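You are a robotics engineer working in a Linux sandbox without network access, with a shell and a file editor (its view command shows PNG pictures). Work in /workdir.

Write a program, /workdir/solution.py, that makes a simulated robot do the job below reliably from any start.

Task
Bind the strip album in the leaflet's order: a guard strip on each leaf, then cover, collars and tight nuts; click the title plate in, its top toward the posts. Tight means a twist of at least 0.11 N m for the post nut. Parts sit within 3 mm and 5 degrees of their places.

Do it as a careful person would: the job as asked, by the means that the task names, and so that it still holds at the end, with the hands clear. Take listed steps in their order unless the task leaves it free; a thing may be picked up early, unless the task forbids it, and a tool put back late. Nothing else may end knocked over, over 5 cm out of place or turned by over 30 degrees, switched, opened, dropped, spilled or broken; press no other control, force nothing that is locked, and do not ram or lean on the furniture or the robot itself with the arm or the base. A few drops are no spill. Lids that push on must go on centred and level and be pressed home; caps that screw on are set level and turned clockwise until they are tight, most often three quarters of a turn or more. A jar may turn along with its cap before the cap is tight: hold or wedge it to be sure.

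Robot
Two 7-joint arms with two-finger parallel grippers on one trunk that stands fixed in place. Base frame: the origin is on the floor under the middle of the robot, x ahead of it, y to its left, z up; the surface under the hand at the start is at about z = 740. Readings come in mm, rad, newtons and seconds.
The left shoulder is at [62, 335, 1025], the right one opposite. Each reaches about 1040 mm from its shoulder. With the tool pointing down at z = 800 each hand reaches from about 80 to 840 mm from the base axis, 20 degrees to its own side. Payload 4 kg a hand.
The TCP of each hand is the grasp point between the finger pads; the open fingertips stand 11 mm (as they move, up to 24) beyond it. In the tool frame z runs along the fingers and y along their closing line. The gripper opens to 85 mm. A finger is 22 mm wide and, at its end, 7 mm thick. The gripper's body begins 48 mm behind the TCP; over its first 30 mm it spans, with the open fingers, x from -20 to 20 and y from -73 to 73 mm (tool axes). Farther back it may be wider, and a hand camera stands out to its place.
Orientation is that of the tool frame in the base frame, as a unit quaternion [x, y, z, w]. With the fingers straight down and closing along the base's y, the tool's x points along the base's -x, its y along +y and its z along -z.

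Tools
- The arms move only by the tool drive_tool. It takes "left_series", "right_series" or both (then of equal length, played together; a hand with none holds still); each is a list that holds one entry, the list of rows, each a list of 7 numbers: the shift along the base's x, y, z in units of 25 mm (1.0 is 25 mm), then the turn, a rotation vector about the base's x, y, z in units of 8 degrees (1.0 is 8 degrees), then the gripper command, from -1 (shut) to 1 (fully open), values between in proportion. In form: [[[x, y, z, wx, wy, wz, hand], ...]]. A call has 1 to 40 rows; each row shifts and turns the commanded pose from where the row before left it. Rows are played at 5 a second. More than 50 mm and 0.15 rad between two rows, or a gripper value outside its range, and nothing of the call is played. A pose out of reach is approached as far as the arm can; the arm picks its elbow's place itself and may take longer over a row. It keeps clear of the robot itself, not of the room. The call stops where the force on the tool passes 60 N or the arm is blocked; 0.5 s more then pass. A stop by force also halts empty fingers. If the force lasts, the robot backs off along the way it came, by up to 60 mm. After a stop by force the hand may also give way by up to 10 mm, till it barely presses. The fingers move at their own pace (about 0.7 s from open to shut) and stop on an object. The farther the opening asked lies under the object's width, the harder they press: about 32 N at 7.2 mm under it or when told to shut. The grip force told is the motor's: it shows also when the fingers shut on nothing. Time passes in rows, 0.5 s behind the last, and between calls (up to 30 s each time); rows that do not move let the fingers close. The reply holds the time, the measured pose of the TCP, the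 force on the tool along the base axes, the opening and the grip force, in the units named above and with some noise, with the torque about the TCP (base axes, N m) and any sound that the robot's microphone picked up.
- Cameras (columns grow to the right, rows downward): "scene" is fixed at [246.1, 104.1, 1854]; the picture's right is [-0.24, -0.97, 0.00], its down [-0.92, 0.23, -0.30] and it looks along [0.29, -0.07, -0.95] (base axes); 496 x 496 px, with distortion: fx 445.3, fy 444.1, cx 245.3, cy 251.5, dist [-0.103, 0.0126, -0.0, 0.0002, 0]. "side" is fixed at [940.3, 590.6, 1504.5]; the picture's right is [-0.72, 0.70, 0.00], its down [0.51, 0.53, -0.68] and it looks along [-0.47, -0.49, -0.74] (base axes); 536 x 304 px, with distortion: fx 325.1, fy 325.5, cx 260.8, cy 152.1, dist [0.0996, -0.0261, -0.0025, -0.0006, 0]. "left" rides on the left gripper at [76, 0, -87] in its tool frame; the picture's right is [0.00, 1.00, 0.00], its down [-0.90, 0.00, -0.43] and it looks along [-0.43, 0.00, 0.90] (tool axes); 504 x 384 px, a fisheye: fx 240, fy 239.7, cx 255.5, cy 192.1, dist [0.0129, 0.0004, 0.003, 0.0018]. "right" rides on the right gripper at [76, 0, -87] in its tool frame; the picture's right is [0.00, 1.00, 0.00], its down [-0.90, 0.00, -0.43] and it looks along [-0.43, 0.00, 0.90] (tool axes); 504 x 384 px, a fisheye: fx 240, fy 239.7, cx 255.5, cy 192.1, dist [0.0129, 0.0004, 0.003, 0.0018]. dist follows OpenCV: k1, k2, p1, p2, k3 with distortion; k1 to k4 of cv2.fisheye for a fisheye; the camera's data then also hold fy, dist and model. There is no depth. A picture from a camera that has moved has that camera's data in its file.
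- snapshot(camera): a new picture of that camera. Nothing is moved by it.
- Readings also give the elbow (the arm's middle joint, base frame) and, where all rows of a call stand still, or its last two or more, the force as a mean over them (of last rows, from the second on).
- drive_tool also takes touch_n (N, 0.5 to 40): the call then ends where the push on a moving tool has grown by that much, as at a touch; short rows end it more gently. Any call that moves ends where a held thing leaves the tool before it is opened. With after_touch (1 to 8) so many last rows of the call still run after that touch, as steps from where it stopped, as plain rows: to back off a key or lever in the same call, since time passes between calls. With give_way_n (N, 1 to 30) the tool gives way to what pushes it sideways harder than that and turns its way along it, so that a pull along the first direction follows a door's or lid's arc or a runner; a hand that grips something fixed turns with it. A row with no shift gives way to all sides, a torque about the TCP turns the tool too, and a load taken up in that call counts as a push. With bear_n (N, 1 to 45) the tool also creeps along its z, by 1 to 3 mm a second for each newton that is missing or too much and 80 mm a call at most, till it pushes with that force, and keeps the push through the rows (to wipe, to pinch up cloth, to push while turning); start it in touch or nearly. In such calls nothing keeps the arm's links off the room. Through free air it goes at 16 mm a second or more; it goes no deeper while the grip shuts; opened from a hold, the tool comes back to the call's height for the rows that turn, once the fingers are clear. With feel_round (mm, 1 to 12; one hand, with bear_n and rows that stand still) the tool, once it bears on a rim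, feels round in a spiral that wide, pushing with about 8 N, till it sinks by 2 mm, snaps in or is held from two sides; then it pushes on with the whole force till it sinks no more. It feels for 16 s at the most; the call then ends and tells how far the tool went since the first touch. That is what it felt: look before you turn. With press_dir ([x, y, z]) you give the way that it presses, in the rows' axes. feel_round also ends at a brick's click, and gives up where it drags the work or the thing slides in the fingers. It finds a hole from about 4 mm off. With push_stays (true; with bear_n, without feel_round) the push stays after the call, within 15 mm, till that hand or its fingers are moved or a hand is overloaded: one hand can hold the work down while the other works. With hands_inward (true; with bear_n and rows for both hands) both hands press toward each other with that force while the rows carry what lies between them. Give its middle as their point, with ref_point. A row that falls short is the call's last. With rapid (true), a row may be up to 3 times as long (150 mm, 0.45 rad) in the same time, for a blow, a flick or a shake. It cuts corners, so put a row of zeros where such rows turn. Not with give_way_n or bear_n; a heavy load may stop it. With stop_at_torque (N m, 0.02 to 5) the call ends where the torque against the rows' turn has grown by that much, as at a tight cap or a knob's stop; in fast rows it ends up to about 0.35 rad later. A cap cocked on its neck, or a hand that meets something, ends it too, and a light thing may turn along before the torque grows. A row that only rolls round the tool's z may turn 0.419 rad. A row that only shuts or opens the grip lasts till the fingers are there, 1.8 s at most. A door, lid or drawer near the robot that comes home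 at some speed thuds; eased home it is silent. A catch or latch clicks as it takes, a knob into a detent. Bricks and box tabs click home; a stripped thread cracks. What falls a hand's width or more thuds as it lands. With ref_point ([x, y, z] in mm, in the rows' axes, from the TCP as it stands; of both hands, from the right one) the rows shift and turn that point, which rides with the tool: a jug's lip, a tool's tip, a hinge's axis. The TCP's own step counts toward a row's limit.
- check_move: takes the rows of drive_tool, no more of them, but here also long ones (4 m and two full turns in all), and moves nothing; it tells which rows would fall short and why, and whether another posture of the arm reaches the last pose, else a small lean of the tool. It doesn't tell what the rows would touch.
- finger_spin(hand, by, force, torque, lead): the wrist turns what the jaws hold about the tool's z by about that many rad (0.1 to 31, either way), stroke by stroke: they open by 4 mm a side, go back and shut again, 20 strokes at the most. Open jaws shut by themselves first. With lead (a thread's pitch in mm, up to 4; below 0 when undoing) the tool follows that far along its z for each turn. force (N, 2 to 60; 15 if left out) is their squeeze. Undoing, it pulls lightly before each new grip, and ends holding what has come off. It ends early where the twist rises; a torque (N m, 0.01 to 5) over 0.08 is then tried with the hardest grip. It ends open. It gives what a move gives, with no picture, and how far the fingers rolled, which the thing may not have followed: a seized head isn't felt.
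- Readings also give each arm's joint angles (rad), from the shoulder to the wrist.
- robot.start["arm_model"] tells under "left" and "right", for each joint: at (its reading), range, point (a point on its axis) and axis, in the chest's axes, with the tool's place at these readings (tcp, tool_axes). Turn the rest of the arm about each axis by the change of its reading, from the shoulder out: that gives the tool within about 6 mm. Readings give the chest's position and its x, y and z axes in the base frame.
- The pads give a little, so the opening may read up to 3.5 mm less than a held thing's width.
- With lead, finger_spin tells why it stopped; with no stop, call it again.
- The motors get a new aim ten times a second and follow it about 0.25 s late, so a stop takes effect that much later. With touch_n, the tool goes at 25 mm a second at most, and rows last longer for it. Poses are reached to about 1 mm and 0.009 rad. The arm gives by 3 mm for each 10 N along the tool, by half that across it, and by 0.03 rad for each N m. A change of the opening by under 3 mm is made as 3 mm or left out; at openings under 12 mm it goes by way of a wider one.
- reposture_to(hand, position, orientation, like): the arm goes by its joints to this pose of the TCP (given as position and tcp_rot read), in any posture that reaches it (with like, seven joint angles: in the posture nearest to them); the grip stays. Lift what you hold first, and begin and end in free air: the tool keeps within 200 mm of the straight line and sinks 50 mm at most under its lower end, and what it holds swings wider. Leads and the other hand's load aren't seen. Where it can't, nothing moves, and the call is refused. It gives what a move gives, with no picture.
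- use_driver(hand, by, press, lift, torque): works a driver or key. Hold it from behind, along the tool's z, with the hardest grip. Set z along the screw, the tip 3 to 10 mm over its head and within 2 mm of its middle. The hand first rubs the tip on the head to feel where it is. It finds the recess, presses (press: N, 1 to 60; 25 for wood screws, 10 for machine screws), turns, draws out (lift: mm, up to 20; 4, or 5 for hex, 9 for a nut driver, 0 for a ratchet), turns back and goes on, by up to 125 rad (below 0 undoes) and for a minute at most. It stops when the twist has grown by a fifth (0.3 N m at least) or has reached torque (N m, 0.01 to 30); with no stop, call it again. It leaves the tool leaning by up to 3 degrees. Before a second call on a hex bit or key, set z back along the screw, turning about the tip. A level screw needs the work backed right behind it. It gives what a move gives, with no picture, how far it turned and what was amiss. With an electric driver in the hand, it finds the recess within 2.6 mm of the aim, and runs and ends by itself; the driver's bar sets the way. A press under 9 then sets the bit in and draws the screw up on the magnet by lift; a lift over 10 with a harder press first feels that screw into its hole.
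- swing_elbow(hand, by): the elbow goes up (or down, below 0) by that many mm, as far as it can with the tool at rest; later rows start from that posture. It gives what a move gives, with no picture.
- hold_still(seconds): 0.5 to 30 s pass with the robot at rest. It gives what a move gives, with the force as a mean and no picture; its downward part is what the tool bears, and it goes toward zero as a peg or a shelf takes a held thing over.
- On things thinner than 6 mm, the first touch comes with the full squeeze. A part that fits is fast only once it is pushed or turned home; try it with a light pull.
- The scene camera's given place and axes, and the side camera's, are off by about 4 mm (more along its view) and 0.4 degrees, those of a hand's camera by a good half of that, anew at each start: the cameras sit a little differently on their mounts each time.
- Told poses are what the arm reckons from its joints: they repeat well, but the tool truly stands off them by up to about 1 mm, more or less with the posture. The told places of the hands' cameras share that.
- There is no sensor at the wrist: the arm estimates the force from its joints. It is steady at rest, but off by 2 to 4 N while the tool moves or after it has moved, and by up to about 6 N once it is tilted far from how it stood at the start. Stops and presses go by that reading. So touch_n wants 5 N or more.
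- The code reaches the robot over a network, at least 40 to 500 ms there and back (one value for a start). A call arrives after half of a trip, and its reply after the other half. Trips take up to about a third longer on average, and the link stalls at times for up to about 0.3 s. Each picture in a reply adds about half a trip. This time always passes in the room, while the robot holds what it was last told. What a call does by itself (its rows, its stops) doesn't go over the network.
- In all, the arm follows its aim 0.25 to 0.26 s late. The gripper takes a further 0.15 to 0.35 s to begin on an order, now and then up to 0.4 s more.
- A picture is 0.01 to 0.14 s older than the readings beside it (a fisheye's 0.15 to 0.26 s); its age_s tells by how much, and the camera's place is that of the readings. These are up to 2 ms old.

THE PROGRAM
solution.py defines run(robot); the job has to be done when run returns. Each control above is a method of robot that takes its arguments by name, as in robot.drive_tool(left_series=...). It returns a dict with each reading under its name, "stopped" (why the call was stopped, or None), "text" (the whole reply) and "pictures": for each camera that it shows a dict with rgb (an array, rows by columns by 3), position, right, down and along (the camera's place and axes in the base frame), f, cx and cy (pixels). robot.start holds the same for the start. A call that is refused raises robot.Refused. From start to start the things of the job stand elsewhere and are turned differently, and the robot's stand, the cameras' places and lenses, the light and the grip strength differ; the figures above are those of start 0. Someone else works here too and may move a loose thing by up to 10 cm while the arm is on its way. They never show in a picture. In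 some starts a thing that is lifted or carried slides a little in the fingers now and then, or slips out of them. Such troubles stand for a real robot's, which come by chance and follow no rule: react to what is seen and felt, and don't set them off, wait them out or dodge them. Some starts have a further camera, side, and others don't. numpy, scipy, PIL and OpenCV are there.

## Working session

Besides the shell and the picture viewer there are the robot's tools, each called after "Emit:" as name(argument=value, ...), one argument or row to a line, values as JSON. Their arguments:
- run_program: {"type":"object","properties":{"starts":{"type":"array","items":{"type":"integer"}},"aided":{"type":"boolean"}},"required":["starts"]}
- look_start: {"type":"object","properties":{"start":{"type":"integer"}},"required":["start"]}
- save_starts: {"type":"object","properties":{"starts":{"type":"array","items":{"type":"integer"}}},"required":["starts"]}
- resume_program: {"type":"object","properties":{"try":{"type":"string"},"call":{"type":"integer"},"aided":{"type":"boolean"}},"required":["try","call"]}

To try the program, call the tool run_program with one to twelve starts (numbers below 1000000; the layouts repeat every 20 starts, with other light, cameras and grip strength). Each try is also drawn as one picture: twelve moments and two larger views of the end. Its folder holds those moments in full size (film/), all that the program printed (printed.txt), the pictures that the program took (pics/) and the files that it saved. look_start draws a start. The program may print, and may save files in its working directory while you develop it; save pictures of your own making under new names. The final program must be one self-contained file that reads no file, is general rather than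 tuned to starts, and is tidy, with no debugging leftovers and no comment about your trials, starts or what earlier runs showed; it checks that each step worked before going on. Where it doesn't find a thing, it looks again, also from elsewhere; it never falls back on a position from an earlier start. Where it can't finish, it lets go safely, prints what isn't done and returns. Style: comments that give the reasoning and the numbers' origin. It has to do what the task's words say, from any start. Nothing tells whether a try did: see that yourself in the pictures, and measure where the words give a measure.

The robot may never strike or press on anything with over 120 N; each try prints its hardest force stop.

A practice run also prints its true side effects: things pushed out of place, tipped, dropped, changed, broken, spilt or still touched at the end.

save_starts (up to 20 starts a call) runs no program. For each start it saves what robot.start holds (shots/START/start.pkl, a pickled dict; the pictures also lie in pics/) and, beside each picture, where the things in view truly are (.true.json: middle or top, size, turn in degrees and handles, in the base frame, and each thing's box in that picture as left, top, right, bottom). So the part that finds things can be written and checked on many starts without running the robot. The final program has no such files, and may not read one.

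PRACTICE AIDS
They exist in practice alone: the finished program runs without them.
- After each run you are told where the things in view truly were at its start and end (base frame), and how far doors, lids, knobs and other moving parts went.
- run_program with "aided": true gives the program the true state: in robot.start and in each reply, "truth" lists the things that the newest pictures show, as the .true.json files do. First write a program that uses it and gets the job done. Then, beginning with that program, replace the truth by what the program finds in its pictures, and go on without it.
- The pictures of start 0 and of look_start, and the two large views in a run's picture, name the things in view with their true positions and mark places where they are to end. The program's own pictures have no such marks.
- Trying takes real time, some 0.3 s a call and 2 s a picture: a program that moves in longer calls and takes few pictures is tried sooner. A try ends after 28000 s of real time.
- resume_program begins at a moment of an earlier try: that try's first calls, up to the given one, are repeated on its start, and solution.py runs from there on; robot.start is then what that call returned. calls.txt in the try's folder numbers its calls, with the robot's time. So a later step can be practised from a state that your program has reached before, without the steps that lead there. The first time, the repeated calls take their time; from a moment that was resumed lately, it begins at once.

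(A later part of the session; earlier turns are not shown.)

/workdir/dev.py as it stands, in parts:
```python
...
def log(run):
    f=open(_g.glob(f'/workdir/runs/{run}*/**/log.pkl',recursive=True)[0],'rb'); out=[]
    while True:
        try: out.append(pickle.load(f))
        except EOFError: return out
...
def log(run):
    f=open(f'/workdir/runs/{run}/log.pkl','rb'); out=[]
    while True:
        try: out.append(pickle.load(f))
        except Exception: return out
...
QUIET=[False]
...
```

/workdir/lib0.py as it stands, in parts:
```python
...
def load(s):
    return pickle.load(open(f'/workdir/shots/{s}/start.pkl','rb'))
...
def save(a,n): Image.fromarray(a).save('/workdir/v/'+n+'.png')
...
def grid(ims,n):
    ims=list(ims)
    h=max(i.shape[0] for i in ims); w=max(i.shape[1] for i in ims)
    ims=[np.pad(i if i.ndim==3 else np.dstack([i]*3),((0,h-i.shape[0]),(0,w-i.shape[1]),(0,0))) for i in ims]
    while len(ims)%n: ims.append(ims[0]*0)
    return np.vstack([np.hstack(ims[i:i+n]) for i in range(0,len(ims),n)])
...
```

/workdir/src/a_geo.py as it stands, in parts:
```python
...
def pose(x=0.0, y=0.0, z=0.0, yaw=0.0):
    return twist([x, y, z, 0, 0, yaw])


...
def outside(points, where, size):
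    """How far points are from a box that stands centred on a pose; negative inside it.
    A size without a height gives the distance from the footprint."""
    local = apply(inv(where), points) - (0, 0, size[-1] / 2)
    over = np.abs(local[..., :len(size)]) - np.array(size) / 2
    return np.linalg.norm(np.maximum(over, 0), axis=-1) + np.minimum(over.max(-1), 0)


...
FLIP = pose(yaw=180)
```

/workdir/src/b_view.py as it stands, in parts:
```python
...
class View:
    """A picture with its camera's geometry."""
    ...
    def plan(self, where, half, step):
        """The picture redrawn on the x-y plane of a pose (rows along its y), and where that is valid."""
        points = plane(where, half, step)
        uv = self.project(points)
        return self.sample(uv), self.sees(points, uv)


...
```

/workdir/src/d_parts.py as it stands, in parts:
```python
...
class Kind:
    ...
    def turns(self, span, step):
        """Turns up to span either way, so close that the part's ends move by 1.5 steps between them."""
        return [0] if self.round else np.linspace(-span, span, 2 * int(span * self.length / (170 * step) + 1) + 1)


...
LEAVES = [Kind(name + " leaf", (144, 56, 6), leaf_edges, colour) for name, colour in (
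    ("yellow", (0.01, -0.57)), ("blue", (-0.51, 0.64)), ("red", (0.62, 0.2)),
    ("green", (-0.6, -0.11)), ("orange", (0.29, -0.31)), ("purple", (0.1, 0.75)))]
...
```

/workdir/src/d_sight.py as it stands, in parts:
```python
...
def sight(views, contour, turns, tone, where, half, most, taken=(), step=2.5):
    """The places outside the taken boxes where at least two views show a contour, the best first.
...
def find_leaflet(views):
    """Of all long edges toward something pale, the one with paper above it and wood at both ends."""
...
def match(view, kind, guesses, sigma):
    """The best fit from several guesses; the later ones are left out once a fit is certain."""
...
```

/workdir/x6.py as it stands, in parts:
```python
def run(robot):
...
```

View /workdir/v/a.png

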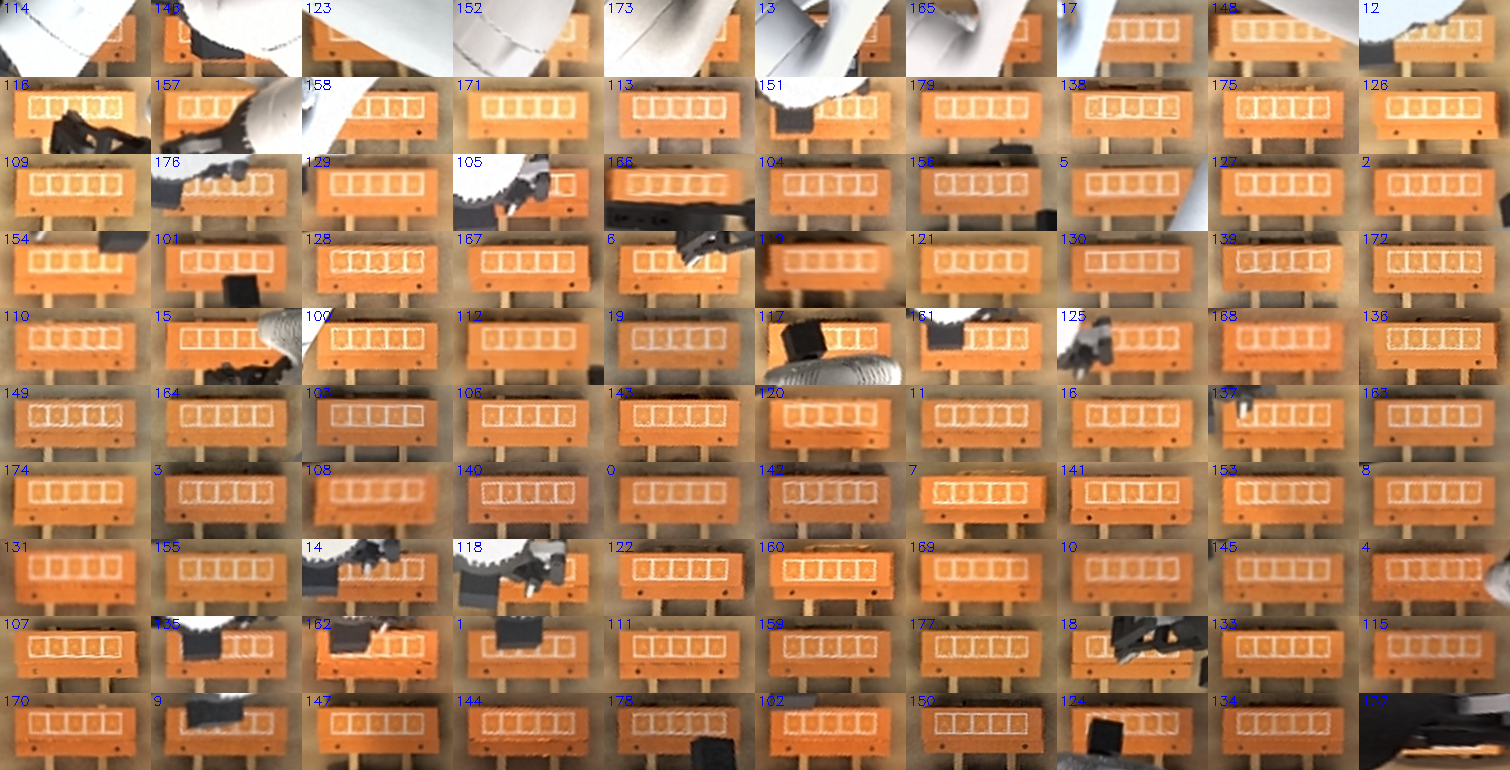

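```bash
cd /workdir && cat > t35.py <<'E'
from dev import *
D=pickle.load(open('FAR.pkl','rb'))
import colorsys
def col(im):
    # 1.2 mm/px, centre (75,38)
    f=im[38-20:38+21,75-56:75+57].reshape(-1,3).astype(float)
    sat=1-f.min(1)/(f.max(1)+1)
    return np.median(f[np.argsort(sat)[len(f)//2:]],0)
def hue(c): return np.degrees(np.arctan2(np.sqrt(3)*(c[1]-c[2]),2*c[0]-c[1]-c[2]))
H={}
for d in D:
    if d[3]>0.7 and (d[1]!='scene' or d[3]>0.85): c=col(d[5]); H[d[0],d[1],d[2][0]]=(hue(c),c,d[5])
for cams in (['scene'],['left','right']):
  for K in LEAVES:
    x=np.array([v[0] for k,v in H.items() if k[1] in cams and k[2]==K.name[0]]); s=np.array([1-v[1].min()/v[1].max() for k,v in H.items() if k[1] in cams and k[2]==K.name[0]])
    print(cams,K.name,len(x),np.percentile(x,[0,2,10,50,90,98,100]).round(0),np.percentile(s,[0,2,10,50,100]).round(2))
x=sorted((round(H[s,c,'y'][0]-H[s,c,'o'][0],1),s,c,H[s,c,'o'][1],H[s,c,'y'][1]) for (s,c,k) in H if k=='o' and (s,c,'y') in H)
for a in x[:12]: print(a)
O=sorted([(k,v) for k,v in H.items() if k[2]=='o' and k[1]!='scene'],key=lambda kv:-kv[1][0])
ims=[]
for k,v in O[:20]:
    im=v[2].copy(); cv2.putText(im,str(k[0])+k[1][0],(2,12),0,0.45,(0,0,255),1); ims.append(im)
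O=sorted([(k,v) for k,v in H.items() if k[1]!='scene'],key=lambda kv:-kv[1][1].min())
for k,v in O[:30]:
    im=v[2].copy(); cv2.putText(im,str(k[0])+k[1][0],(2,12),0,0.45,(0,0,255),1); ims.append(im)
save(grid(ims,10),'a')
E
time python t35.py
```

```text
['scene'] yellow leaf 62 [39. 39. 42. 45. 48. 51. 51.] [0.58 0.59 0.63 0.69 0.79]
['scene'] blue leaf 90 [-146. -145. -144. -142. -140. -139. -139.] [0.47 0.48 0.5  0.55 0.64]
['scene'] red leaf 59 [-1.  0.  1.  3.  5.  5.  5.] [0.55 0.55 0.58 0.65 0.74]
['scene'] green leaf 67 [111. 116. 120. 128. 136. 145. 149.] [0.33 0.35 0.38 0.41 0.47]
['scene'] orange leaf 67 [21. 21. 23. 25. 26. 29. 31.] [0.57 0.62 0.65 0.7  0.79]
['scene'] purple leaf 79 [-107. -104.  -99.  -91.  -81.  -78.  -74.] [0.37 0.38 0.39 0.43 0.49]
['left', 'right'] yellow leaf 153 [40. 42. 43. 48. 59. 60. 63.] [0.25 0.31 0.39 0.57 0.75]
['left', 'right'] blue leaf 192 [-162. -155. -147. -143. -142. -140. -140.] [0.26 0.37 0.43 0.51 0.63]
['left', 'right'] red leaf 145 [-1. -0.  1.  3.  6.  9. 10.] [0.37 0.4  0.48 0.57 0.67]
['left', 'right'] green leaf 125 [109. 113. 119. 130. 140. 144. 150.] [0.26 0.29 0.32 0.38 0.46]
['left', 'right'] orange leaf 137 [22. 24. 25. 29. 41. 58. 59.] [0.2  0.25 0.37 0.57 0.73]
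['left', 'right'] purple leaf 190 [-107. -104.  -98.  -91.  -78.  -69.  -65.] [0.24 0.3  0.33 0.4  0.48]
(np.float64(-13.7), 116, 'right', array([254., 252., 198.]), array([249., 205.,  90.]))
(np.float64(-10.8), 175, 'right', array([254., 246., 187.]), array([248., 214., 135.]))
(np.float64(0.4), 171, 'left', array([254., 253., 194.]), array([254., 253., 144.]))
(np.float64(1.3), 0, 'right', array([254., 251., 141.]), array([254., 254., 162.]))
(np.float64(2.6), 148, 'right', array([254., 250., 176.]), array([254., 254., 191.]))
(np.float64(5.6), 162, 'left', array([254., 209., 134.]), array([235., 191.,  82.]))
(np.float64(5.7), 118, 'left', array([254., 208., 139.]), array([146., 113.,  40.]))
(np.float64(8.0), 175, 'left', array([236., 192., 134.]), array([209., 174.,  95.]))
(np.float64(9.2), 173, 'right', array([231., 192., 133.]), array([219., 185.,  85.]))
(np.float64(10.0), 171, 'right', array([241., 212., 152.]), array([239., 220., 121.]))
(np.float64(10.9), 102, 'right', array([254., 184., 111.]), array([186., 147.,  65.]))
(np.float64(11.0), 176, 'left', array([243., 229., 180.]), array([246., 244., 163.]))
real	0m1.971s
user	0m1.823s
sys	0m0.128s
```

View /workdir/v/a.png

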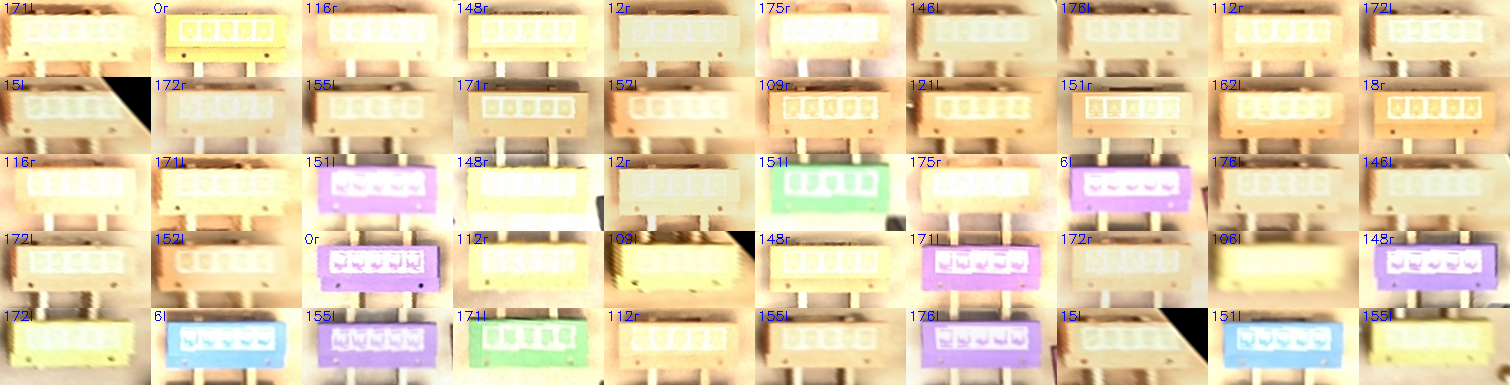

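```bash
cd /workdir && cat > t36.py <<'E'
from dev import *
from multiprocessing import Pool
def mk(d):
    v=View.__new__(View); v.__dict__=dict(d,rgb=d['rgb'].astype(np.float32)); return v
S=pickle.load(open('SURV.pkl','rb'))
def tint(view, leaf):
    face = view.plan(leaf @ pose(z=5), (66, 24), 2)[0].reshape(-1, 3)
    face = np.median(face[np.argsort(face.min(1) / (face.max(1) + 1))[:len(face) // 2]], 0)
    hue, depth, _ = cv2.cvtColor(face[None, None], cv2.COLOR_RGB2HSV)[0, 0]
    return depth, hue
def one(run):
    V,tr=S[run]
    V=[mk(d) for d in V]; QUIET[0]=True
    lf=find_leaflet(V); taken=[(lf@pose(145),(300,430))]; out=run[4:]+'\n'; K=LEAVES[0]
    C=[c for tone in [k.tone for k in LEAVES]+[white] for c in sight(V,K.contour,K.turns(90,4),tone,pose(570,0,750),(330,510),8 if tone is white else 3,taken,4)]
    got=[]
    for s,w,seen in sorted(C,key=lambda c:-c[0]):
        if any(outside(w[:3,3],g,K.size[:2])<0 for g in got): continue
        F=[(match(v,K,[p,p@FLIP],[4,4,2,0,0,3]),v) for v,p in seen]
        sup=sorted((round(float(f.support),2) for f,v in F if v.hand is not None and f.count>120),reverse=True)
        if sup and sup[0]>0.68: got.append(w)
        t=min(tr,key=lambda t:np.hypot(*(w[:2,3]-t['centre'][:2]))); e=np.hypot(*(w[:2,3]-t['centre'][:2]))
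        ti=[(tint(v,f.pose),v.hand is None) for f,v in F if f.support>0.6]
        if sup and sup[0]>0.5: out+='   %.2f %s %.0f %s sc%s %s\n'%(s,t['name'][:8] if e<30 else '-',e,sup,[round(float(f.support),2) for f,v in F if v.hand is None],' '.join('%.2f:%.0f%s'%(*a,'S'*b) for a,b in sorted(ti,reverse=True)[:3]))
    return out
cv2.setNumThreads(1)
with Pool(os.cpu_count()) as p:
    for o in p.imap(one,S): print(o,end='',flush=True)
E
time python t36.py
```

```text
start0
   0.92 blue alb 1 [1.0, 1.0, 0.98, 0.97] sc[0.96] 0.53:216 0.53:216 0.52:217S
   0.92 green al 2 [0.89, 0.87, 0.84, 0.79, 0.74] sc[0.82] 0.37:138 0.36:132S 0.36:138
   0.91 purple a 4 [1.0, 0.95, 0.94, 0.94, 0.8] sc[0.92] 0.40:268S 0.40:273 0.40:274
   0.90 album ba 14 [0.74, 0.49] sc[0.51] 0.45:352
   0.89 yellow a 1 [0.92, 0.84] sc[0.94] 0.61:46S 0.59:56 0.34:60
   0.87 red albu 7 [0.97, 0.91, 0.88] sc[0.79] 0.62:4 0.59:3S 0.40:3
   0.84 album co 4 [0.54] sc[0.57] 
   0.83 orange a 5 [0.94, 0.91, 0.86] sc[0.93] 0.66:26S 0.65:31 0.46:58
   0.81 album co 4 [0.54] sc[0.57] 
start1
   0.94 blue alb 4 [1.0, 0.97, 0.96, 0.95, 0.93] sc[0.94] 0.56:216 0.56:217 0.55:217S
   0.93 purple a 1 [0.96, 0.93, 0.88, 0.83, 0.7] sc[0.92] 0.42:265 0.42:266 0.42:269S
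   0.93 green al 1 [0.88] sc[0.93] 0.39:131S 0.36:131
   0.92 red albu 1 [0.92, 0.86, 0.86] sc[0.99] 0.61:3S 0.59:3 0.57:3
   0.91 yellow a 3 [0.83] sc[0.99] 0.65:45S 0.60:47
   0.88 orange a 4 [1.0, 0.89, 0.87] sc[1.0] 0.69:26S 0.66:26 0.65:26
   0.84 album ba 6 [0.57, 0.52, 0.51] sc[0.54] 
   0.83 album ba 7 [0.57, 0.54, 0.53] sc[0.54] 
start10
   0.94 green al 3 [0.97, 0.92, 0.87] sc[0.88] 0.45:140 0.42:132S 0.41:135
   0.92 blue alb 3 [0.98] sc[0.86] 0.57:217S 0.56:216
   0.92 red albu 2 [0.98, 0.97, 0.97, 0.97] sc[0.88] 0.63:3S 0.62:3 0.61:2
   0.91 purple a 5 [0.97] sc[0.84] 0.44:268S 0.43:267
   0.91 yellow a 3 [1.0, 0.93, 0.91, 0.91, 0.88] sc[0.92] 0.68:44S 0.64:48 0.64:50
   0.88 orange a 3 [0.98, 0.93] sc[0.82] 0.72:25S 0.69:27 0.68:27
   0.87 album ba 10 [0.54, 0.53, 0.53] sc[0.57] 
   0.86 album ba 7 [0.53, 0.53] sc[0.57] 
   0.67 guard st 22 [0.52] sc[0.57] 
start12
   0.95 blue alb 6 [0.99, 0.98, 0.96, 0.95] sc[0.96] 0.54:214S 0.43:211 0.42:213
   0.94 purple a 9 [0.85, 0.78] sc[0.93] 0.44:265S 0.39:279 0.37:279
   0.91 green al 7 [0.96, 0.89] sc[0.92] 0.44:133S 0.31:115 0.30:115
   0.88 red albu 3 [0.89, 0.82] sc[0.97] 0.59:6S 0.50:8 0.50:8
   0.75 yellow a 4 [0.8] sc[0.9] 0.55:54S 0.38:58
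   0.70 orange a 3 [0.96, 0.85, 0.85] sc[0.95] 0.44:36S 0.29:45 0.29:44
   0.66 guard st 13 [0.54, 0.54] sc[0.44] 
start15
   0.93 blue alb 5 [1.0, 0.99, 0.96] sc[0.97] 0.52:216 0.52:216 0.47:215S
   0.92 purple a 3 [0.95, 0.88, 0.82] sc[0.82] 0.39:271 0.38:271 0.36:285
   0.91 red albu 2 [0.94, 0.81, 0.8, 0.77] sc[0.91] 0.64:6 0.62:6 0.62:6S
   0.91 green al 9 [0.88] sc[0.82] 0.35:127 0.34:117S
   0.87 yellow a 4 [0.78, 0.75] sc[0.99] 0.55:51S 0.54:49 0.48:53
   0.83 album ba 11 [0.52, 0.5, 0.49] sc[0.55] 
   0.83 album ba 11 [0.52, 0.5, 0.49] sc[0.55] 
   0.81 album co 4 [0.53, 0.53, 0.52] sc[0.62] 0.47:359S
   0.81 orange a 2 [1.0, 0.91, 0.89] sc[0.91] 0.63:27 0.61:28 0.60:29S
   0.60 guard st 15 [0.63, 0.56] sc[0.61] 0.37:33S 0.30:34
   0.60 guard st 17 [0.52, 0.52] sc[0.54] 
start18
   0.93 blue alb 4 [0.98, 0.94, 0.92] sc[1.0] 0.54:215S 0.54:215 0.52:216
   0.93 purple a 9 [0.99, 0.92] sc[1.0] 0.41:271 0.41:273S 0.41:271
   0.92 green al 6 [0.96, 0.95, 0.92, 0.89, 0.88] sc[0.99] 0.40:128S 0.39:130 0.39:129
   0.91 red albu 4 [0.98, 0.97, 0.95] sc[0.92] 0.63:5S 0.61:5 0.60:4
   0.88 yellow a 1 [0.97, 0.83, 0.76] sc[0.93] 0.65:47S 0.56:50 0.53:51
   0.85 album ba 9 [0.53, 0.5] sc[0.51] 
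   0.85 album ba 9 [0.53, 0.5] sc[0.51] 
   0.82 album co 5 [0.54] sc[0.45] 
   0.77 orange a 7 [0.99, 0.9] sc[0.94] 0.64:28S 0.60:29 0.59:29
   0.70 guard st 22 [0.53, 0.36, 0.28] sc[0.5] 
start2
   0.94 blue alb 4 [1.0, 1.0, 1.0, 0.95, 0.92] sc[0.96] 0.52:215 0.52:215 0.51:215
   0.94 purple a 3 [0.97, 0.96, 0.96, 0.82, 0.82] sc[0.93] 0.39:273S 0.38:273 0.38:273
   0.93 green al 4 [0.83, 0.68] sc[0.83] 0.37:125S 0.35:124 0.34:123
   0.91 yellow a 8 [0.97, 0.92, 0.83, 0.79] sc[0.93] 0.65:44S 0.62:45 0.61:46
   0.91 red albu 12 [0.99, 0.97, 0.96, 0.79] sc[0.88] 0.64:5 0.64:5 0.64:5
   0.83 orange a 6 [1.0, 0.96, 0.91, 0.9] sc[0.98] 0.66:26S 0.63:28 0.62:28
   0.83 album ba 2 [0.56, 0.51, 0.5] sc[0.54] 
   0.81 album ba 2 [0.56, 0.51, 0.5] sc[0.54] 
start3
   0.93 blue alb 2 [0.98, 0.97] sc[0.97] 0.63:218 0.62:217 0.55:217S
   0.91 purple a 10 [0.94, 0.88] sc[0.89] 0.47:255 0.47:255 0.41:260S
   0.88 orange a 4 [0.98] sc[0.97] 0.67:25 0.66:24S
   0.88 red albu 2 [0.94, 0.93, 0.91] sc[0.86] 0.59:0 0.58:3S 0.57:359
   0.86 green al 7 [0.99, 0.95, 0.92, 0.89] sc[0.87] 0.47:141 0.46:142 0.43:146
   0.86 yellow a 6 [1.0, 0.99, 0.93] sc[0.95] 0.67:46 0.65:44S 0.63:47
   0.66 guard st 22 [0.53, 0.52] sc[] 
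   0.65 guard st 19 [0.54, 0.27, 0.19] sc[] 
start4
   0.92 blue alb 1 [1.0, 0.98, 0.88] sc[0.93] 0.54:217 0.53:217 0.53:217
   0.91 purple a 2 [0.96, 0.95, 0.95] sc[0.87] 0.43:273 0.43:272 0.42:273
   0.90 red albu 2 [0.98, 0.97, 0.95, 0.91, 0.6] sc[0.84] 0.66:4S 0.66:4 0.65:4
   0.90 yellow a 3 [0.99, 0.97, 0.93, 0.87] sc[0.89] 0.71:43 0.71:41S 0.70:43
   0.88 green al 2 [0.93, 0.92, 0.85] sc[0.9] 0.41:126 0.37:126 0.37:126
   0.81 orange a 3 [0.97, 0.89] sc[0.91] 0.74:23S 0.67:27 0.66:27
   0.77 album ba 9 [0.52, 0.51] sc[0.55] 
start5
   0.92 green al 1 [0.98, 0.96, 0.93] sc[0.87] 0.47:144 0.47:144 0.43:138
   0.92 purple a 3 [0.99, 0.94, 0.86] sc[0.89] 0.48:258 0.48:258 0.45:263
   0.92 blue alb 1 [0.98] sc[0.89] 0.63:217 0.58:217S
   0.91 yellow a 3 [1.0, 0.94, 0.92, 0.89, 0.88] sc[0.93] 0.67:46 0.66:46 0.65:46
   0.89 red albu 4 [0.97, 0.91, 0.91, 0.87] sc[0.92] 0.61:1 0.61:1 0.60:2
   0.85 orange a 4 [1.0, 0.91] sc[0.9] 0.70:25 0.70:25 0.66:26S
   0.82 album ba 4 [0.51, 0.49, 0.49] sc[0.57] 
   0.80 album ba 4 [0.51, 0.49, 0.49] sc[0.57] 
start6
   0.93 green al 2 [0.79] sc[0.94] 0.43:131S 0.37:132
   0.93 purple a 2 [0.93, 0.83, 0.8] sc[1.0] 0.43:269S 0.41:268 0.38:272
   0.92 blue alb 5 [0.97, 0.95, 0.93] sc[0.99] 0.55:216S 0.52:216 0.46:210
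   0.90 red albu 5 [0.99, 0.94, 0.94, 0.91] sc[0.9] 0.64:4S 0.60:3 0.58:3
   0.89 yellow a 4 [0.84, 0.8] sc[0.98] 0.70:44S 0.63:43 0.63:42
   0.88 album ba 2 [0.54, 0.53, 0.53, 0.53] sc[0.54] 
   0.85 album ba 2 [0.54, 0.53, 0.53, 0.53] sc[0.54] 
   0.73 orange a 3 [1.0, 0.95, 0.9] sc[0.93] 0.68:27S 0.55:30 0.54:29
start7
   0.91 purple a 5 [0.99, 0.97, 0.95] sc[] 0.44:264 0.44:265 0.41:265
   0.91 red albu 3 [0.99, 0.96, 0.96, 0.87] sc[0.89] 0.67:6 0.66:6 0.66:5
   0.89 yellow a 3 [1.0, 0.98, 0.91, 0.87] sc[0.97] 0.73:46 0.73:45 0.72:45
   0.88 green al 5 [0.99, 0.94, 0.94] sc[0.82] 0.47:132 0.46:133 0.44:131
   0.85 orange a 4 [0.99, 0.96] sc[] 0.72:28 0.71:27
   0.82 blue alb 5 [1.0, 0.95] sc[] 0.59:214 0.58:214
   0.76 album ba 8 [0.52, 0.52] sc[] 
   0.37 - 34 [0.55, 0.38, 0.34, 0.34] sc[0.42] 
start8
   0.92 blue alb 1 [0.99, 0.97, 0.94] sc[0.98] 0.56:217S 0.55:217 0.55:217
   0.92 green al 4 [0.84, 0.79] sc[0.96] 0.40:134S 0.37:134 0.36:134
   0.92 purple a 4 [0.91, 0.9, 0.87] sc[1.0] 0.43:266S 0.42:268 0.41:267
   0.90 red albu 6 [1.0, 0.94, 0.9, 0.87] sc[0.99] 0.61:3 0.61:3S 0.60:3
   0.89 yellow a 3 [0.95, 0.92, 0.88, 0.8, 0.77] sc[1.0] 0.66:46S 0.63:46 0.62:46
   0.84 orange a 4 [1.0, 0.97, 0.94, 0.91] sc[1.0] 0.70:26 0.70:26S 0.68:26
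   0.81 album ba 6 [0.6, 0.55, 0.54] sc[0.54] 
   0.81 album ba 6 [0.6, 0.55, 0.54] sc[0.54] 
real	1m52.603s
user	3m14.075s
sys	0m2.969s
```

```bash
cd /workdir && cat x6.py; ls runs/015_start0; tail -n 40 runs/015_start0/dev.txt | cut -c1-420; grep -h "spin" runs/014_*/dev.txt | cut -c1-200
```

```text
def run(robot):
    global R
    R=_Rec(robot); b=Bench(R,[]); arm=b.arms[0]
    b.park(b.arms[1])
    h=pose(530,-30,900); h=pose(530,-30,900,arm.easy_yaw(h)+138)
    arm.go(h); arm.jaws(20)
    for tq in (0.03,0.05,0.07,0.1,0.14):
        out=[]
        for k in range(5):
            t0=R.clock
            try: arm.push(arm.aim@pose(yaw=-138),arm.aim@pose(yaw=-276),stop_at_torque=tq) if k==4 else arm.push(h,h@pose(yaw=-276),stop_at_torque=tq)
            except Trouble as t: msg=str(t)
            out.append((round((yaw_of(h)-yaw_of(arm.pose))%360),round(R.clock-t0,1)))
            if arm.stopped: msg=arm.stopped
            arm.go(h)
        print(tq,out)
    print(msg)
calls.txt
dev.txt
film
film.png
log.pkl
pics
printed.txt
solution.py
39 174s   astray right [ 0.9 -0.6 -1.7  0.2  0.   0.3]
42 189s   astray right [-0.   0.8  1.8 -0.2 -0.4  0.1]
445 883s   spin 16.005 6  [-1.4 -0.5 24.1 0.8 1.0 179.8]
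452 929s   spin 7.348 4 the twist at the wrist rose to the torque asked for [-0.8 1.2 25.2 0.4 -0.8 137.1]
613 1241s   spin 13.544 6 the twist at the wrist rose to the torque asked for [0.5 -0.4 22.7 -0.1 -0.5 -118.9]
675 1450s   spin 9.233 5 the twist at the wrist rose to the torque asked for [-1.4 1.7 21.7 -0.8 0.1 -85.9]
470 1002s   spin 13.736 6 the twist at the wrist rose to the torque asked for [1.8 -0.9 21.6 0.2 -0.4 -42.7]
511 1180s   spin 16.005 6  [0.5 -0.4 21.1 0.0 -0.1 -88.9]
518 1211s   spin 2.496 3 the twist at the wrist rose to the torque asked for [-0.1 -0.4 25.8 0.2 0.1 16.8]
497 959s   spin 4.328 3 the twist at the wrist rose to the torque asked for [0.1 0.8 21.4 -0.6 -0.6 -113.4]
551 1119s   spin 0.192 2 the twist at the wrist rose to the torque asked for [-0.7 0.0 22.2 0.1 -0.1 63.4]
485 1025s   spin 4.747 3 the twist at the wrist rose to the torque asked for [-2.4 -0.2 21.8 0.1 -0.5 -179.2]
525 1202s   spin 16.005 6  [-0.3 0.9 22.4 0.4 -0.7 -106.2]
532 1234s   spin 2.566 3 the twist at the wrist rose to the torque asked for [-0.3 -0.2 25.4 0.0 -0.3 -18.3]
446 964s   spin 13.718 6 the twist at the wrist rose to the torque asked for [1.1 -0.7 22.5 0.3 -0.1 -106.1]
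486 1132s   spin 16.005 6  [-0.1 0.0 23.0 -0.8 0.2 -175.3]
492 1161s   spin 2.147 3 the twist at the wrist rose to the torque asked for [-0.1 -0.3 26.1 -0.1 -0.3 -59.4]
473 959s   spin 4.328 3 the twist at the wrist rose to the torque asked for [1.0 -0.4 21.1 0.1 -0.2 1.7]
519 1132s   spin 9.233 5 the twist at the wrist rose to the torque asked for [-1.5 0.2 21.3 0.5 -0.5 101.0]
483 1114s   spin 13.718 6 the twist at the wrist rose to the torque asked for [0.8 -0.0 22.8 -0.9 0.2 166.7]
```

```bash
cd /workdir && grep -h "probe" runs/014_start[236]/dev.txt | sed 's/[(),]//g' | cut -c1-520; python - <<'E'
from dev import *
L=log('014_start4')
for i,(n,k,r) in enumerate(L):
    if n=='finger_spin':
        print(i,k,[l for l in r['text'].split('\n') if not l.startswith(('left_j','right_j','chest','truth'))][:30]); break
E
```

```text
535 1233s probe 0 free -1.5 0.2 [530.6 -29.4 825.8 y-119.6 t0.2] [165.0]  | [0.07 0.0 0.14 -0.1 0.06 -0.3 0.11 0.6 0.1 0.9 0.15 0.3 0.13 0.8 0.05 0.9 0.11 0.0 0.06 0.9]
545 1244s probe 0 free 1.5 0.1 [530.9 -28.8 826.0 y-104.5 t0.2] [165.0]  | [0.25 1.0 0.13 -0.9 0.03 0.4 0.17 0.2 0.15 0.3 0.16 0.5 0.26 0.3 0.31 0.8 0.18 -0.3 0.13 0.5]
561 1262s probe 0 cw -1 35.3 [531.8 -29.8 824.6 y-118.4 t0.3] [165.0]  | [0.33 11.4 0.25 11.8 0.12 10.8 0.09 9.5 0.13 8.9 0.19 9.5 0.1 8.2 0.21 8.1 0.2 7.2 0.19 9.2 0.19 8.9 0.23 10.0 0.31 11.0 0.37 10.1]
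585 1288s probe 0 ccw 1.5 35.7 [531.8 -30.5 824.5 y-82.5 t0.3] [166.0]  | [0.09 9.1 0.05 8.5 -0.04 7.0 -0.01 4.4 -0.14 4.4 -0.13 3.6 -0.13 6.2 -0.17 6.8 -0.07 5.6 -0.09 5.9 -0.02 5.2 0.14 5.4 0.14 6.5 0.17 5.0 0.09 4.7 0.1 5.6 0.0 5.4 0.03 6.3 -0.05 5.7 -0.14 7.4 0.06 7.2 0.1 7.5 0.04 5.3 0.12 7.4]
619 1324s probe 0 cw2 -1.5 36.1 [532.3 -29.8 823.1 y-133.1 t0.2] [165.0]  | [0.16 4.1 0.1 4.0 0.04 5.6 -0.03 5.5 -0.06 6.2 0.02 5.9 0.24 5.9 0.07 5.5 0.15 5.6 0.17 5.0 0.22 5.8 0.34 5.2 0.32 5.0 0.28 5.8 0.2 5.6 0.25 7.3 0.16 6.6 0.16 6.4 0.19 7.3 0.26 7.2 0.28 7.1 0.37 6.9 0.37 7.3 0.31 6.2 0.47 5.2 0.48 6.3 0.3 7.3 0.29 6.7 0.36 5.4 0.37 5.3 0.36 6.7 0.43 4.2 0.38 4.4 0.42 4.5]
636 1347s probe 1 free -1.5 0.1 [626.6 -58.4 826.0 y-119.2 t0.3] [164.0]  | [0.18 -0.2 0.08 0.2 0.15 0.5 0.13 -0.4 0.05 -0.5 0.12 -0.2 0.09 0.1 0.0 -0.3 -0.03 0.4 0.04 0.0]
646 1358s probe 1 free 1.5 0.0 [626.6 -58.5 826.0 y-104.5 t0.2] [164.0]  | [0.16 0.1 0.31 0.1 0.15 -0.8 0.1 -0.6 0.26 -1.3 0.17 -1.5 -0.06 -1.2 -0.03 -1.5 -0.06 -1.0 -0.06 -1.7]
672 1386s probe 1 ccw 1.5 35.8 [628.1 -58.7 826.1 y-68.6 t0.7] [166.0]  | [-0.2 7.1 -0.04 7.5 -0.08 8.2 -0.06 9.1 -0.1 8.5 -0.2 9.7 -0.31 9.0 -0.24 8.1 -0.29 7.5 -0.11 7.8 -0.18 7.7 -0.11 7.2 -0.01 6.4 0.02 6.3 0.09 8.1 -0.02 8.8 0.06 8.2 0.04 7.5 0.03 7.0 0.06 7.2 0.12 8.4 0.13 7.5 0.05 8.2 0.02 8.4]
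706 1423s probe 1 cw2 -1.5 35.4 [627.6 -58.9 825.0 y-119.2 t0.5] [165.0]  | [0.12 8.3 -0.01 8.5 0.11 8.0 0.01 6.7 0.07 6.8 0.13 7.0 0.09 7.7 0.11 7.4 0.12 7.9 0.1 7.2 0.1 7.2 0.14 7.8 0.15 7.1 0.1 7.0 0.11 6.7 0.2 7.1 0.35 6.9 0.23 5.8 0.26 6.1 0.32 7.2 0.29 7.1 0.38 5.0 0.42 5.3 0.39 5.1 0.3 5.2 0.3 6.2 0.31 6.2 0.35 6.3 0.33 6.6 0.29 5.6 0.22 6.3 0.1 5.8 0.16 6.3 0.29 5.7]
568 1142s probe 0 free -1.5 0.1 [491.8 -62.4 826.1 y169.4 t0.1] [-86.0] snap | [0.02 -0.3 -0.06 -0.2 -0.01 -0.3 -0.09 -0.3 0.0 -0.4 0.07 -0.5 -0.01 -0.4 -0.07 -0.9 -0.15 -1.0 -0.11 -1.4]
578 1152s probe 0 free 1.5 0.1 [491.5 -62.1 825.7 y-175.6 t0.1] [-86.0] snap | [0.08 -0.7 0.05 -0.9 0.11 -1.5 0.12 -0.9 0.1 -1.0 0.0 -0.8 0.05 -1.1 0.03 -1.3 0.08 -1.2 0.06 -1.2]
594 1168s probe 0 cw -1 33.2 [492.5 -61.3 824.1 y170.7 t0.2] [-86.0]  | [0.2 11.4 0.23 9.5 0.23 9.6 0.19 9.3 0.2 9.2 0.19 8.3 0.14 8.5 0.1 8.6 0.12 8.1 0.19 8.6 0.15 7.2 0.16 7.6 0.17 7.3 0.21 7.3]
618 1191s probe 0 ccw 1.5 33.9 [492.6 -61.2 822.1 y-153.8 t0.2] [-86.0]  | [-0.05 7.7 -0.05 8.0 0.0 7.2 -0.05 8.1 -0.01 7.0 0.02 6.8 -0.04 6.5 -0.16 6.5 -0.2 6.6 -0.35 6.6 -0.27 6.1 -0.21 7.1 -0.31 4.9 -0.32 5.0 -0.28 4.3 -0.25 4.0 -0.28 4.5 -0.22 4.3 -0.25 3.7 -0.19 3.7 -0.13 4.0 -0.14 3.7 -0.19 3.8 -0.15 3.4]
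652 1223s probe 0 cw2 -1.5 33.8 [491.5 -61.9 819.9 y155.5 t0.2] [-87.0]  | [0.01 3.6 -0.14 3.2 -0.08 2.5 -0.05 2.4 0.01 3.2 0.04 3.5 0.07 3.4 0.12 3.2 0.08 3.3 0.15 3.7 0.2 1.6 0.24 2.2 0.19 2.0 0.31 1.6 0.35 1.4 0.25 1.3 0.17 2.1 0.14 1.4 0.11 1.3 0.11 1.4 0.09 1.7 0.04 1.2 0.04 1.1 0.08 0.7 0.08 0.6 0.16 1.1 0.12 1.8 0.18 0.7 0.14 0.6 0.07 0.9 0.13 0.9 0.06 1.6 0.09 1.9 0.17 1.6]
669 1244s probe 1 free -1.5 0.0 [487.7 36.3 826.2 y169.1 t0.1] [-87.0]  | [-0.03 -0.8 -0.11 -0.6 -0.02 -1.0 0.05 -1.1 -0.09 -0.6 0.01 0.1 -0.1 -0.7 -0.09 -1.1 -0.01 -1.2 -0.07 -1.5]
679 1254s probe 1 free 1.5 0.0 [488.1 36.6 826.4 y-175.6 t0.2] [-87.0]  | [-0.05 -1.2 0.0 -1.5 0.02 -1.3 -0.05 -0.8 -0.06 -1.1 -0.13 -1.3 -0.18 -1.0 -0.03 -1.3 -0.09 -0.8 -0.12 -1.2]
705 1279s probe 1 ccw 1.5 34.2 [488.8 38.1 824.9 y-139.8 t0.3] [-86.0]  | [-0.19 10.4 -0.09 8.9 -0.13 8.6 -0.19 9.7 -0.1 10.2 -0.11 8.8 -0.05 9.1 -0.18 8.9 -0.14 9.6 -0.12 8.4 -0.2 8.2 -0.15 8.2 -0.22 8.5 -0.17 8.3 -0.14 8.8 -0.13 8.7 -0.12 8.6 -0.07 9.0 0.07 9.0 0.05 9.0 0.03 8.6 -0.06 8.4 -0.05 8.9 -0.05 8.7]
739 1311s probe 1 cw2 -1.5 34.3 [489.0 37.9 822.8 y169.7 t0.7] [-87.0]  | [-0.07 8.8 -0.13 8.1 -0.1 8.0 -0.17 7.8 -0.05 7.5 -0.02 7.9 0.09 7.1 0.05 4.6 0.02 4.9 -0.05 4.6 0.01 4.6 -0.03 3.7 0.06 4.2 0.03 4.0 0.01 5.0 0.15 5.3 0.2 6.5 0.11 5.9 0.05 5.1 0.03 5.8 0.04 6.2 0.01 6.4 0.06 5.9 0.18 6.2 0.21 4.0 0.25 4.8 0.3 4.5 0.2 4.5 0.2 4.4 0.18 4.0 0.23 4.2 0.06 4.1 -0.04 4.5 0.03 4.4]
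536 1152s probe 0 free -1.5 0.0 [584.8 84.1 826.0 y152.9 t0.2] [77.0]  | [-0.05 2.7 0.05 1.7 -0.02 1.2 -0.07 1.4 -0.12 1.8 0.03 1.6 0.16 1.5 0.24 1.5 0.11 0.7 0.13 1.6]
546 1162s probe 0 free 1.5 0.2 [584.8 84.2 825.7 y167.5 t0.2] [77.0]  | [0.14 1.4 0.14 1.7 0.23 0.0 0.26 0.7 0.3 1.1 0.16 -0.2 0.02 0.3 -0.1 0.9 0.0 0.5 -0.12 0.3]
562 1180s probe 0 cw -1 30.4 [586.4 83.5 824.5 y154.0 t0.5] [76.0]  | [0.03 12.2 0.03 11.6 -0.06 11.5 0.03 12.6 0.05 11.7 0.11 11.9 0.08 10.8 0.03 9.5 0.09 9.0 0.14 9.8 0.09 10.3 0.12 9.4 0.09 10.2 0.06 10.5]
586 1204s probe 0 ccw 1.5 30.9 [586.2 82.8 823.0 y-170.6 t0.3] [77.0]  | [-0.08 9.1 -0.02 8.6 -0.09 7.9 -0.06 8.2 -0.06 8.5 -0.03 8.3 -0.02 7.8 -0.09 8.2 -0.09 8.4 -0.05 7.7 -0.04 7.9 -0.09 7.4 -0.18 6.5 -0.15 6.7 0.01 7.7 -0.05 6.7 -0.02 7.6 -0.16 7.3 -0.21 6.7 -0.09 7.2 -0.03 7.0 -0.06 6.5 0.11 6.7 0.17 6.6]
620 1239s probe 0 cw2 -1.5 30.8 [585.6 84.0 820.9 y138.7 t0.5] [76.0]  | [0.25 6.0 0.21 7.0 0.13 6.9 0.16 6.4 0.22 6.8 0.15 6.3 0.19 7.1 0.24 5.9 0.33 6.2 0.4 5.8 0.19 6.6 0.16 7.7 0.1 7.6 0.15 6.6 0.15 6.3 0.05 6.9 0.15 7.0 0.15 5.9 0.14 4.6 0.21 5.9 0.19 5.1 0.21 5.2 0.12 5.0 0.08 5.9 0.04 6.6 0.13 5.3 0.16 5.3 0.15 5.7 0.06 5.9 0.13 6.5 0.23 5.3 0.23 7.0 0.22 5.7 0.13 4.3]
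637 1261s probe 1 free -1.5 0.0 [561.3 -13.0 826.3 y152.6 t0.1] [76.0]  | [0.09 1.8 -0.04 1.6 -0.03 0.9 -0.14 1.5 0.02 1.7 0.09 2.2 0.03 1.3 0.05 1.8 0.1 2.3 0.12 1.2]
647 1271s probe 1 free 1.5 0.0 [561.3 -12.7 826.0 y167.7 t0.1] [76.0]  | [0.03 1.6 0.04 1.4 -0.05 1.7 -0.05 0.5 -0.07 1.3 -0.1 0.9 -0.1 0.6 -0.11 0.2 -0.13 -0.1 -0.04 0.6]
673 1299s probe 1 ccw 1.5 30.7 [562.8 -13.6 824.7 y-156.3 t0.3] [77.0]  | [-0.08 10.6 -0.13 10.0 -0.12 9.1 -0.08 9.4 -0.06 9.5 -0.12 9.2 -0.08 8.6 -0.07 9.3 -0.04 9.3 0.05 8.7 -0.01 8.3 -0.05 8.2 -0.07 7.5 -0.02 8.0 0.0 7.9 -0.03 7.8 -0.01 8.6 -0.03 7.7 -0.08 8.1 0.04 8.6 0.09 8.2 0.11 8.3 0.1 9.1 0.05 9.4]
707 1334s probe 1 cw2 -1.5 30.8 [562.5 -13.5 822.7 y152.8 t0.3] [76.0]  | [0.04 8.8 0.01 8.9 0.06 8.8 -0.02 8.8 0.04 8.6 0.03 8.1 0.08 9.1 0.14 6.4 0.07 7.0 0.13 6.8 0.17 7.4 0.11 8.4 0.2 8.4 0.07 7.5 0.13 8.1 0.22 8.0 0.15 7.5 0.18 7.8 0.23 7.4 0.13 7.7 0.24 8.6 0.24 8.9 0.17 7.6 0.23 8.7 0.3 8.4 0.36 7.5 0.37 8.8 0.33 6.8 0.24 6.3 0.17 7.0 0.24 6.6 0.24 6.3 0.19 6.1 0.17 6.9]
485 {'hand': 'left', 'by': 16, 'force': 15, 'torque': 0.16, 'lead': 0.8} ['clock: 1025.1', 'left_position: [566.6, 72.6, 826.0]', 'left_tcp_rot: [-0.621, 0.784, 0.002, -0.002]', 'left_force: [0.3, 1.8, 0.3]', 'left_mean force: [0.26, 1.91, 0.34]', 'left_ft_torque: [-0.36, 0.0, 0.01]', 'left_finger_gap: 31.7', 'left_gripper_force: 0.0', 'left_elbow: [327.8, 177.0, 1310.0]', 'right_position: [299.7, -519.1, 950.2]', 'right_tcp_rot: [1.0, 0.001, -0.002, 0.0]', 'right_force: [-1.0, -0.4, -1.7]', 'right_mean force: [-0.99, -0.43, -1.66]', 'right_ft_torque: [0.09, -0.2, -0.1]', 'right_finger_gap: 84.7', 'right_gripper_force: 0.0', 'right_elbow: [127.9, -329.0, 1440.0]', 'fingers rolled: 4.747', 'strokes: 3', 'stopped: the twist at the wrist rose to the torque asked for']
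```

```bash
cd /workdir && cat t25.py; grep TROUBLE runs/014_*/dev.txt | cut -c6-150 | head -70; cat st.py
```

```text
from dev import *
S=[]
for s,n,k,d,T,l in pickle.load(open('LOAD.pkl','rb')):
    v=View.__new__(View); v.__dict__=d; S.append((s,n,KINDS[k],v,T))
def far(K):
    def m(eye):
        e=K.edges(eye); return e[facing(e,eye)<0.15]
    return m
for K in (PLATE,NUT,COLLAR):
  for name,model in (('top',{PLATE:lambda e:rectangle(28.8,-9.7,9.7,9),NUT:lambda e:ring(0,0,8,10.5,-1,40),COLLAR:COLLAR.edges}[K]),('far',far(K))):
    K2=copy.copy(K); K2.edges=model
    for shift in (0,3,-3,6):
        out=[]
        for s,n,k,v,T in S:
            if k is K:
                f=match(v,K2,[T@pose(shift)],[1.5,0.3,0,0,0,0]); out.append([*untwist(inv(T@pose(shift))@f.pose)[:2],f.support,f.count])
        o=np.array(out); print(K.name,name,shift,len(o),o.mean(0).round(2),o.std(0).round(2),'maxdev',abs(o[:,0]).max().round(2),'sup',np.sort(o[:,2])[:4].round(2),'pass',((abs(o[:,0])<1.6)&(o[:,2]>0.52)).mean().round(2))
014_start1/dev.txt:338 709s TROUBLE the title plate stays on the rim of its recess
014_start1/dev.txt:350 730s TROUBLE the title plate is not in the fingers
014_start1/dev.txt:360 746s TROUBLE the title plate is not in the fingers
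014_start1/dev.txt:369 759s TROUBLE something is in the way of the title plate
014_start1/dev.txt:377 771s TROUBLE something is in the way of the title plate
014_start1/dev.txt:385 783s TROUBLE something is in the way of the title plate
014_start1/dev.txt:393 794s TROUBLE something is in the way of the title plate
014_start1/dev.txt:401 806s TROUBLE something is in the way of the title plate
014_start10/dev.txt:459 940s TROUBLE the nut has left its post
014_start10/dev.txt:476 964s TROUBLE the left arm fell short
014_start10/dev.txt:477 964s TROUBLE the left arm stopped in row 2 (left hand): the force on the tool passed its limit at 79 N (the readings are 
014_start10/dev.txt:479 967s TROUBLE the left arm fell short
014_start10/dev.txt:480 968s TROUBLE the left arm stopped in row 2 (left hand): the force on the tool passed its limit at 78 N (the readings are 
014_start10/dev.txt:482 970s TROUBLE the left arm fell short
014_start10/dev.txt:483 971s TROUBLE the left arm stopped in row 2 (left hand): the force on the tool passed its limit at 80 N (the readings are 
014_start10/dev.txt:485 973s TROUBLE the left arm fell short
014_start12/dev.txt:81 222s TROUBLE no yellow leaf is to be seen
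014_start12/dev.txt:300 684s TROUBLE no orange leaf is to be seen
014_start12/dev.txt:330 769s TROUBLE no orange leaf is to be seen
014_start12/dev.txt:360 852s TROUBLE no orange leaf is to be seen
014_start12/dev.txt:390 937s TROUBLE no orange leaf is to be seen
014_start12/dev.txt:420 1023s TROUBLE no orange leaf is to be seen
014_start12/dev.txt:450 1109s TROUBLE no orange leaf is to be seen
014_start12/dev.txt:480 1194s TROUBLE no orange leaf is to be seen
014_start12/dev.txt:510 1280s TROUBLE no orange leaf is to be seen
014_start15/dev.txt:343 676s TROUBLE the title plate has shifted in the fingers
014_start15/dev.txt:356 704s TROUBLE the title plate is not in the fingers
014_start15/dev.txt:378 738s TROUBLE the title plate is not in the fingers
014_start15/dev.txt:434 828s TROUBLE the title plate cannot be gripped squarely
014_start15/dev.txt:443 840s TROUBLE the title plate is not in the fingers
014_start15/dev.txt:453 855s TROUBLE the title plate is not in the fingers
014_start15/dev.txt:475 891s TROUBLE the title plate is not in the fingers
014_start18/dev.txt:52 151s TROUBLE the album was not where it had been
014_start18/dev.txt:60 165s TROUBLE the yellow leaf is not in the fingers
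014_start18/dev.txt:95 234s TROUBLE the album was not where it had been
014_start18/dev.txt:103 248s TROUBLE the yellow leaf is not in the fingers
014_start18/dev.txt:213 463s TROUBLE the red leaf is not in the fingers
014_start18/dev.txt:318 664s TROUBLE the album was not where it had been
014_start18/dev.txt:326 679s TROUBLE the orange leaf is not in the fingers
014_start18/dev.txt:342 710s TROUBLE the album was not where it had been
014_start18/dev.txt:353 735s TROUBLE the orange leaf is not in the fingers
014_start18/dev.txt:364 753s TROUBLE the orange leaf is not in the fingers
014_start18/dev.txt:390 803s TROUBLE the album was not where it had been
014_start18/dev.txt:405 837s TROUBLE the album was not where it had been
014_start18/dev.txt:420 869s TROUBLE the album was not where it had been
014_start2/dev.txt:395 762s TROUBLE the album was not where it had been
014_start2/dev.txt:430 826s TROUBLE the album was not where it had been
014_start3/dev.txt:422 768s TROUBLE the collar sticks on the posts
014_start4/dev.txt:174 370s TROUBLE the green leaf caught on a post
014_start4/dev.txt:391 784s TROUBLE the collar caught on a post
014_start4/dev.txt:539 1245s TROUBLE the nut has left its post
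014_start4/dev.txt:556 1272s TROUBLE the right arm fell short
014_start4/dev.txt:557 1274s TROUBLE the right arm stopped in row 2 (right hand): the force on the tool passed its limit at 69 N (the readings ar
014_start4/dev.txt:559 1276s TROUBLE the right arm fell short
014_start4/dev.txt:560 1277s TROUBLE the right arm stopped in row 2 (right hand): the force on the tool passed its limit at 69 N (the readings ar
014_start4/dev.txt:562 1280s TROUBLE the right arm fell short
014_start4/dev.txt:563 1281s TROUBLE the right arm stopped in row 2 (right hand): the force on the tool passed its limit at 72 N (the readings ar
014_start4/dev.txt:565 1284s TROUBLE the right arm fell short
014_start6/dev.txt:298 587s TROUBLE the cover is not in the fingers
014_start6/dev.txt:400 759s TROUBLE the collar caught on a post
014_start7/dev.txt:336 593s TROUBLE the title plate has shifted in the fingers
014_start7/dev.txt:352 614s TROUBLE the title plate is not in the fingers
014_start7/dev.txt:368 631s TROUBLE the title plate is not in the fingers
014_start7/dev.txt:383 647s TROUBLE something is in the way of the title plate
014_start7/dev.txt:397 660s TROUBLE something is in the way of the title plate
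014_start7/dev.txt:407 671s TROUBLE something is in the way of the title plate
014_start7/dev.txt:419 683s TROUBLE something is in the way of the title plate
014_start7/dev.txt:433 697s TROUBLE something is in the way of the title plate
014_start8/dev.txt:511 1173s TROUBLE the left arm stopped in row 2 (left hand): the force on the tool passed its limit at 60 N (the readings are 
014_start8/dev.txt:513 1176s TROUBLE the left arm stopped in row 2 (left hand): the force on the tool passed its limit at 61 N (the readings are 
import glob,re,sys,numpy as np
from collections import defaultdict
np.set_printoptions(suppress=True,linewidth=200,precision=2)
D=defaultdict(list)
for f in sorted(glob.glob(f'runs/{sys.argv[1]}_start*/dev.txt')):
    kind=''
    for l in open(f):
        w=l.split()
        if w[2]=='==': kind=w[-2]
        nums=lambda s:[float(x) for x in re.findall(r'-?\d+\.?\d*',s)]
        if w[2]=='load':
            v=nums(l.split('load')[1]); D['load '+kind].append(v[:7])
            if max(map(abs,v[:3]))>1.5 or max(map(abs,v[3:6]))>2.2 or v[6]<0.68: print(f[9:-8],kind,l.strip())
        if w[2]=='rise': v=nums(l.split('rise')[1]); D['rise '+kind].append(v[:3]+v[6:7])
        if w[2]=='track': v=nums(l.split('track')[1]); D['track '+kind].append([v[i] for i in (6,7,11,12)]) if len(v)>12 else D['track '+kind].append([v[i] for i in (0,1,5,6)])
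        if w[2]=='entered': D['entered '+kind].append(nums(w[3]))
        if w[2]=='feel' and kind=='plate' and 'True' in l: D['feel plate'].append(nums(l.split('feel')[1])[2:3])
for k,v in sorted(D.items()):
    v=np.array(v); print(k,len(v),'mean',v.mean(0),'sd',v.std(0),'min',v.min(0)[-1]) if k!='feel plate' else print(k,np.sort(v.ravel()))
```

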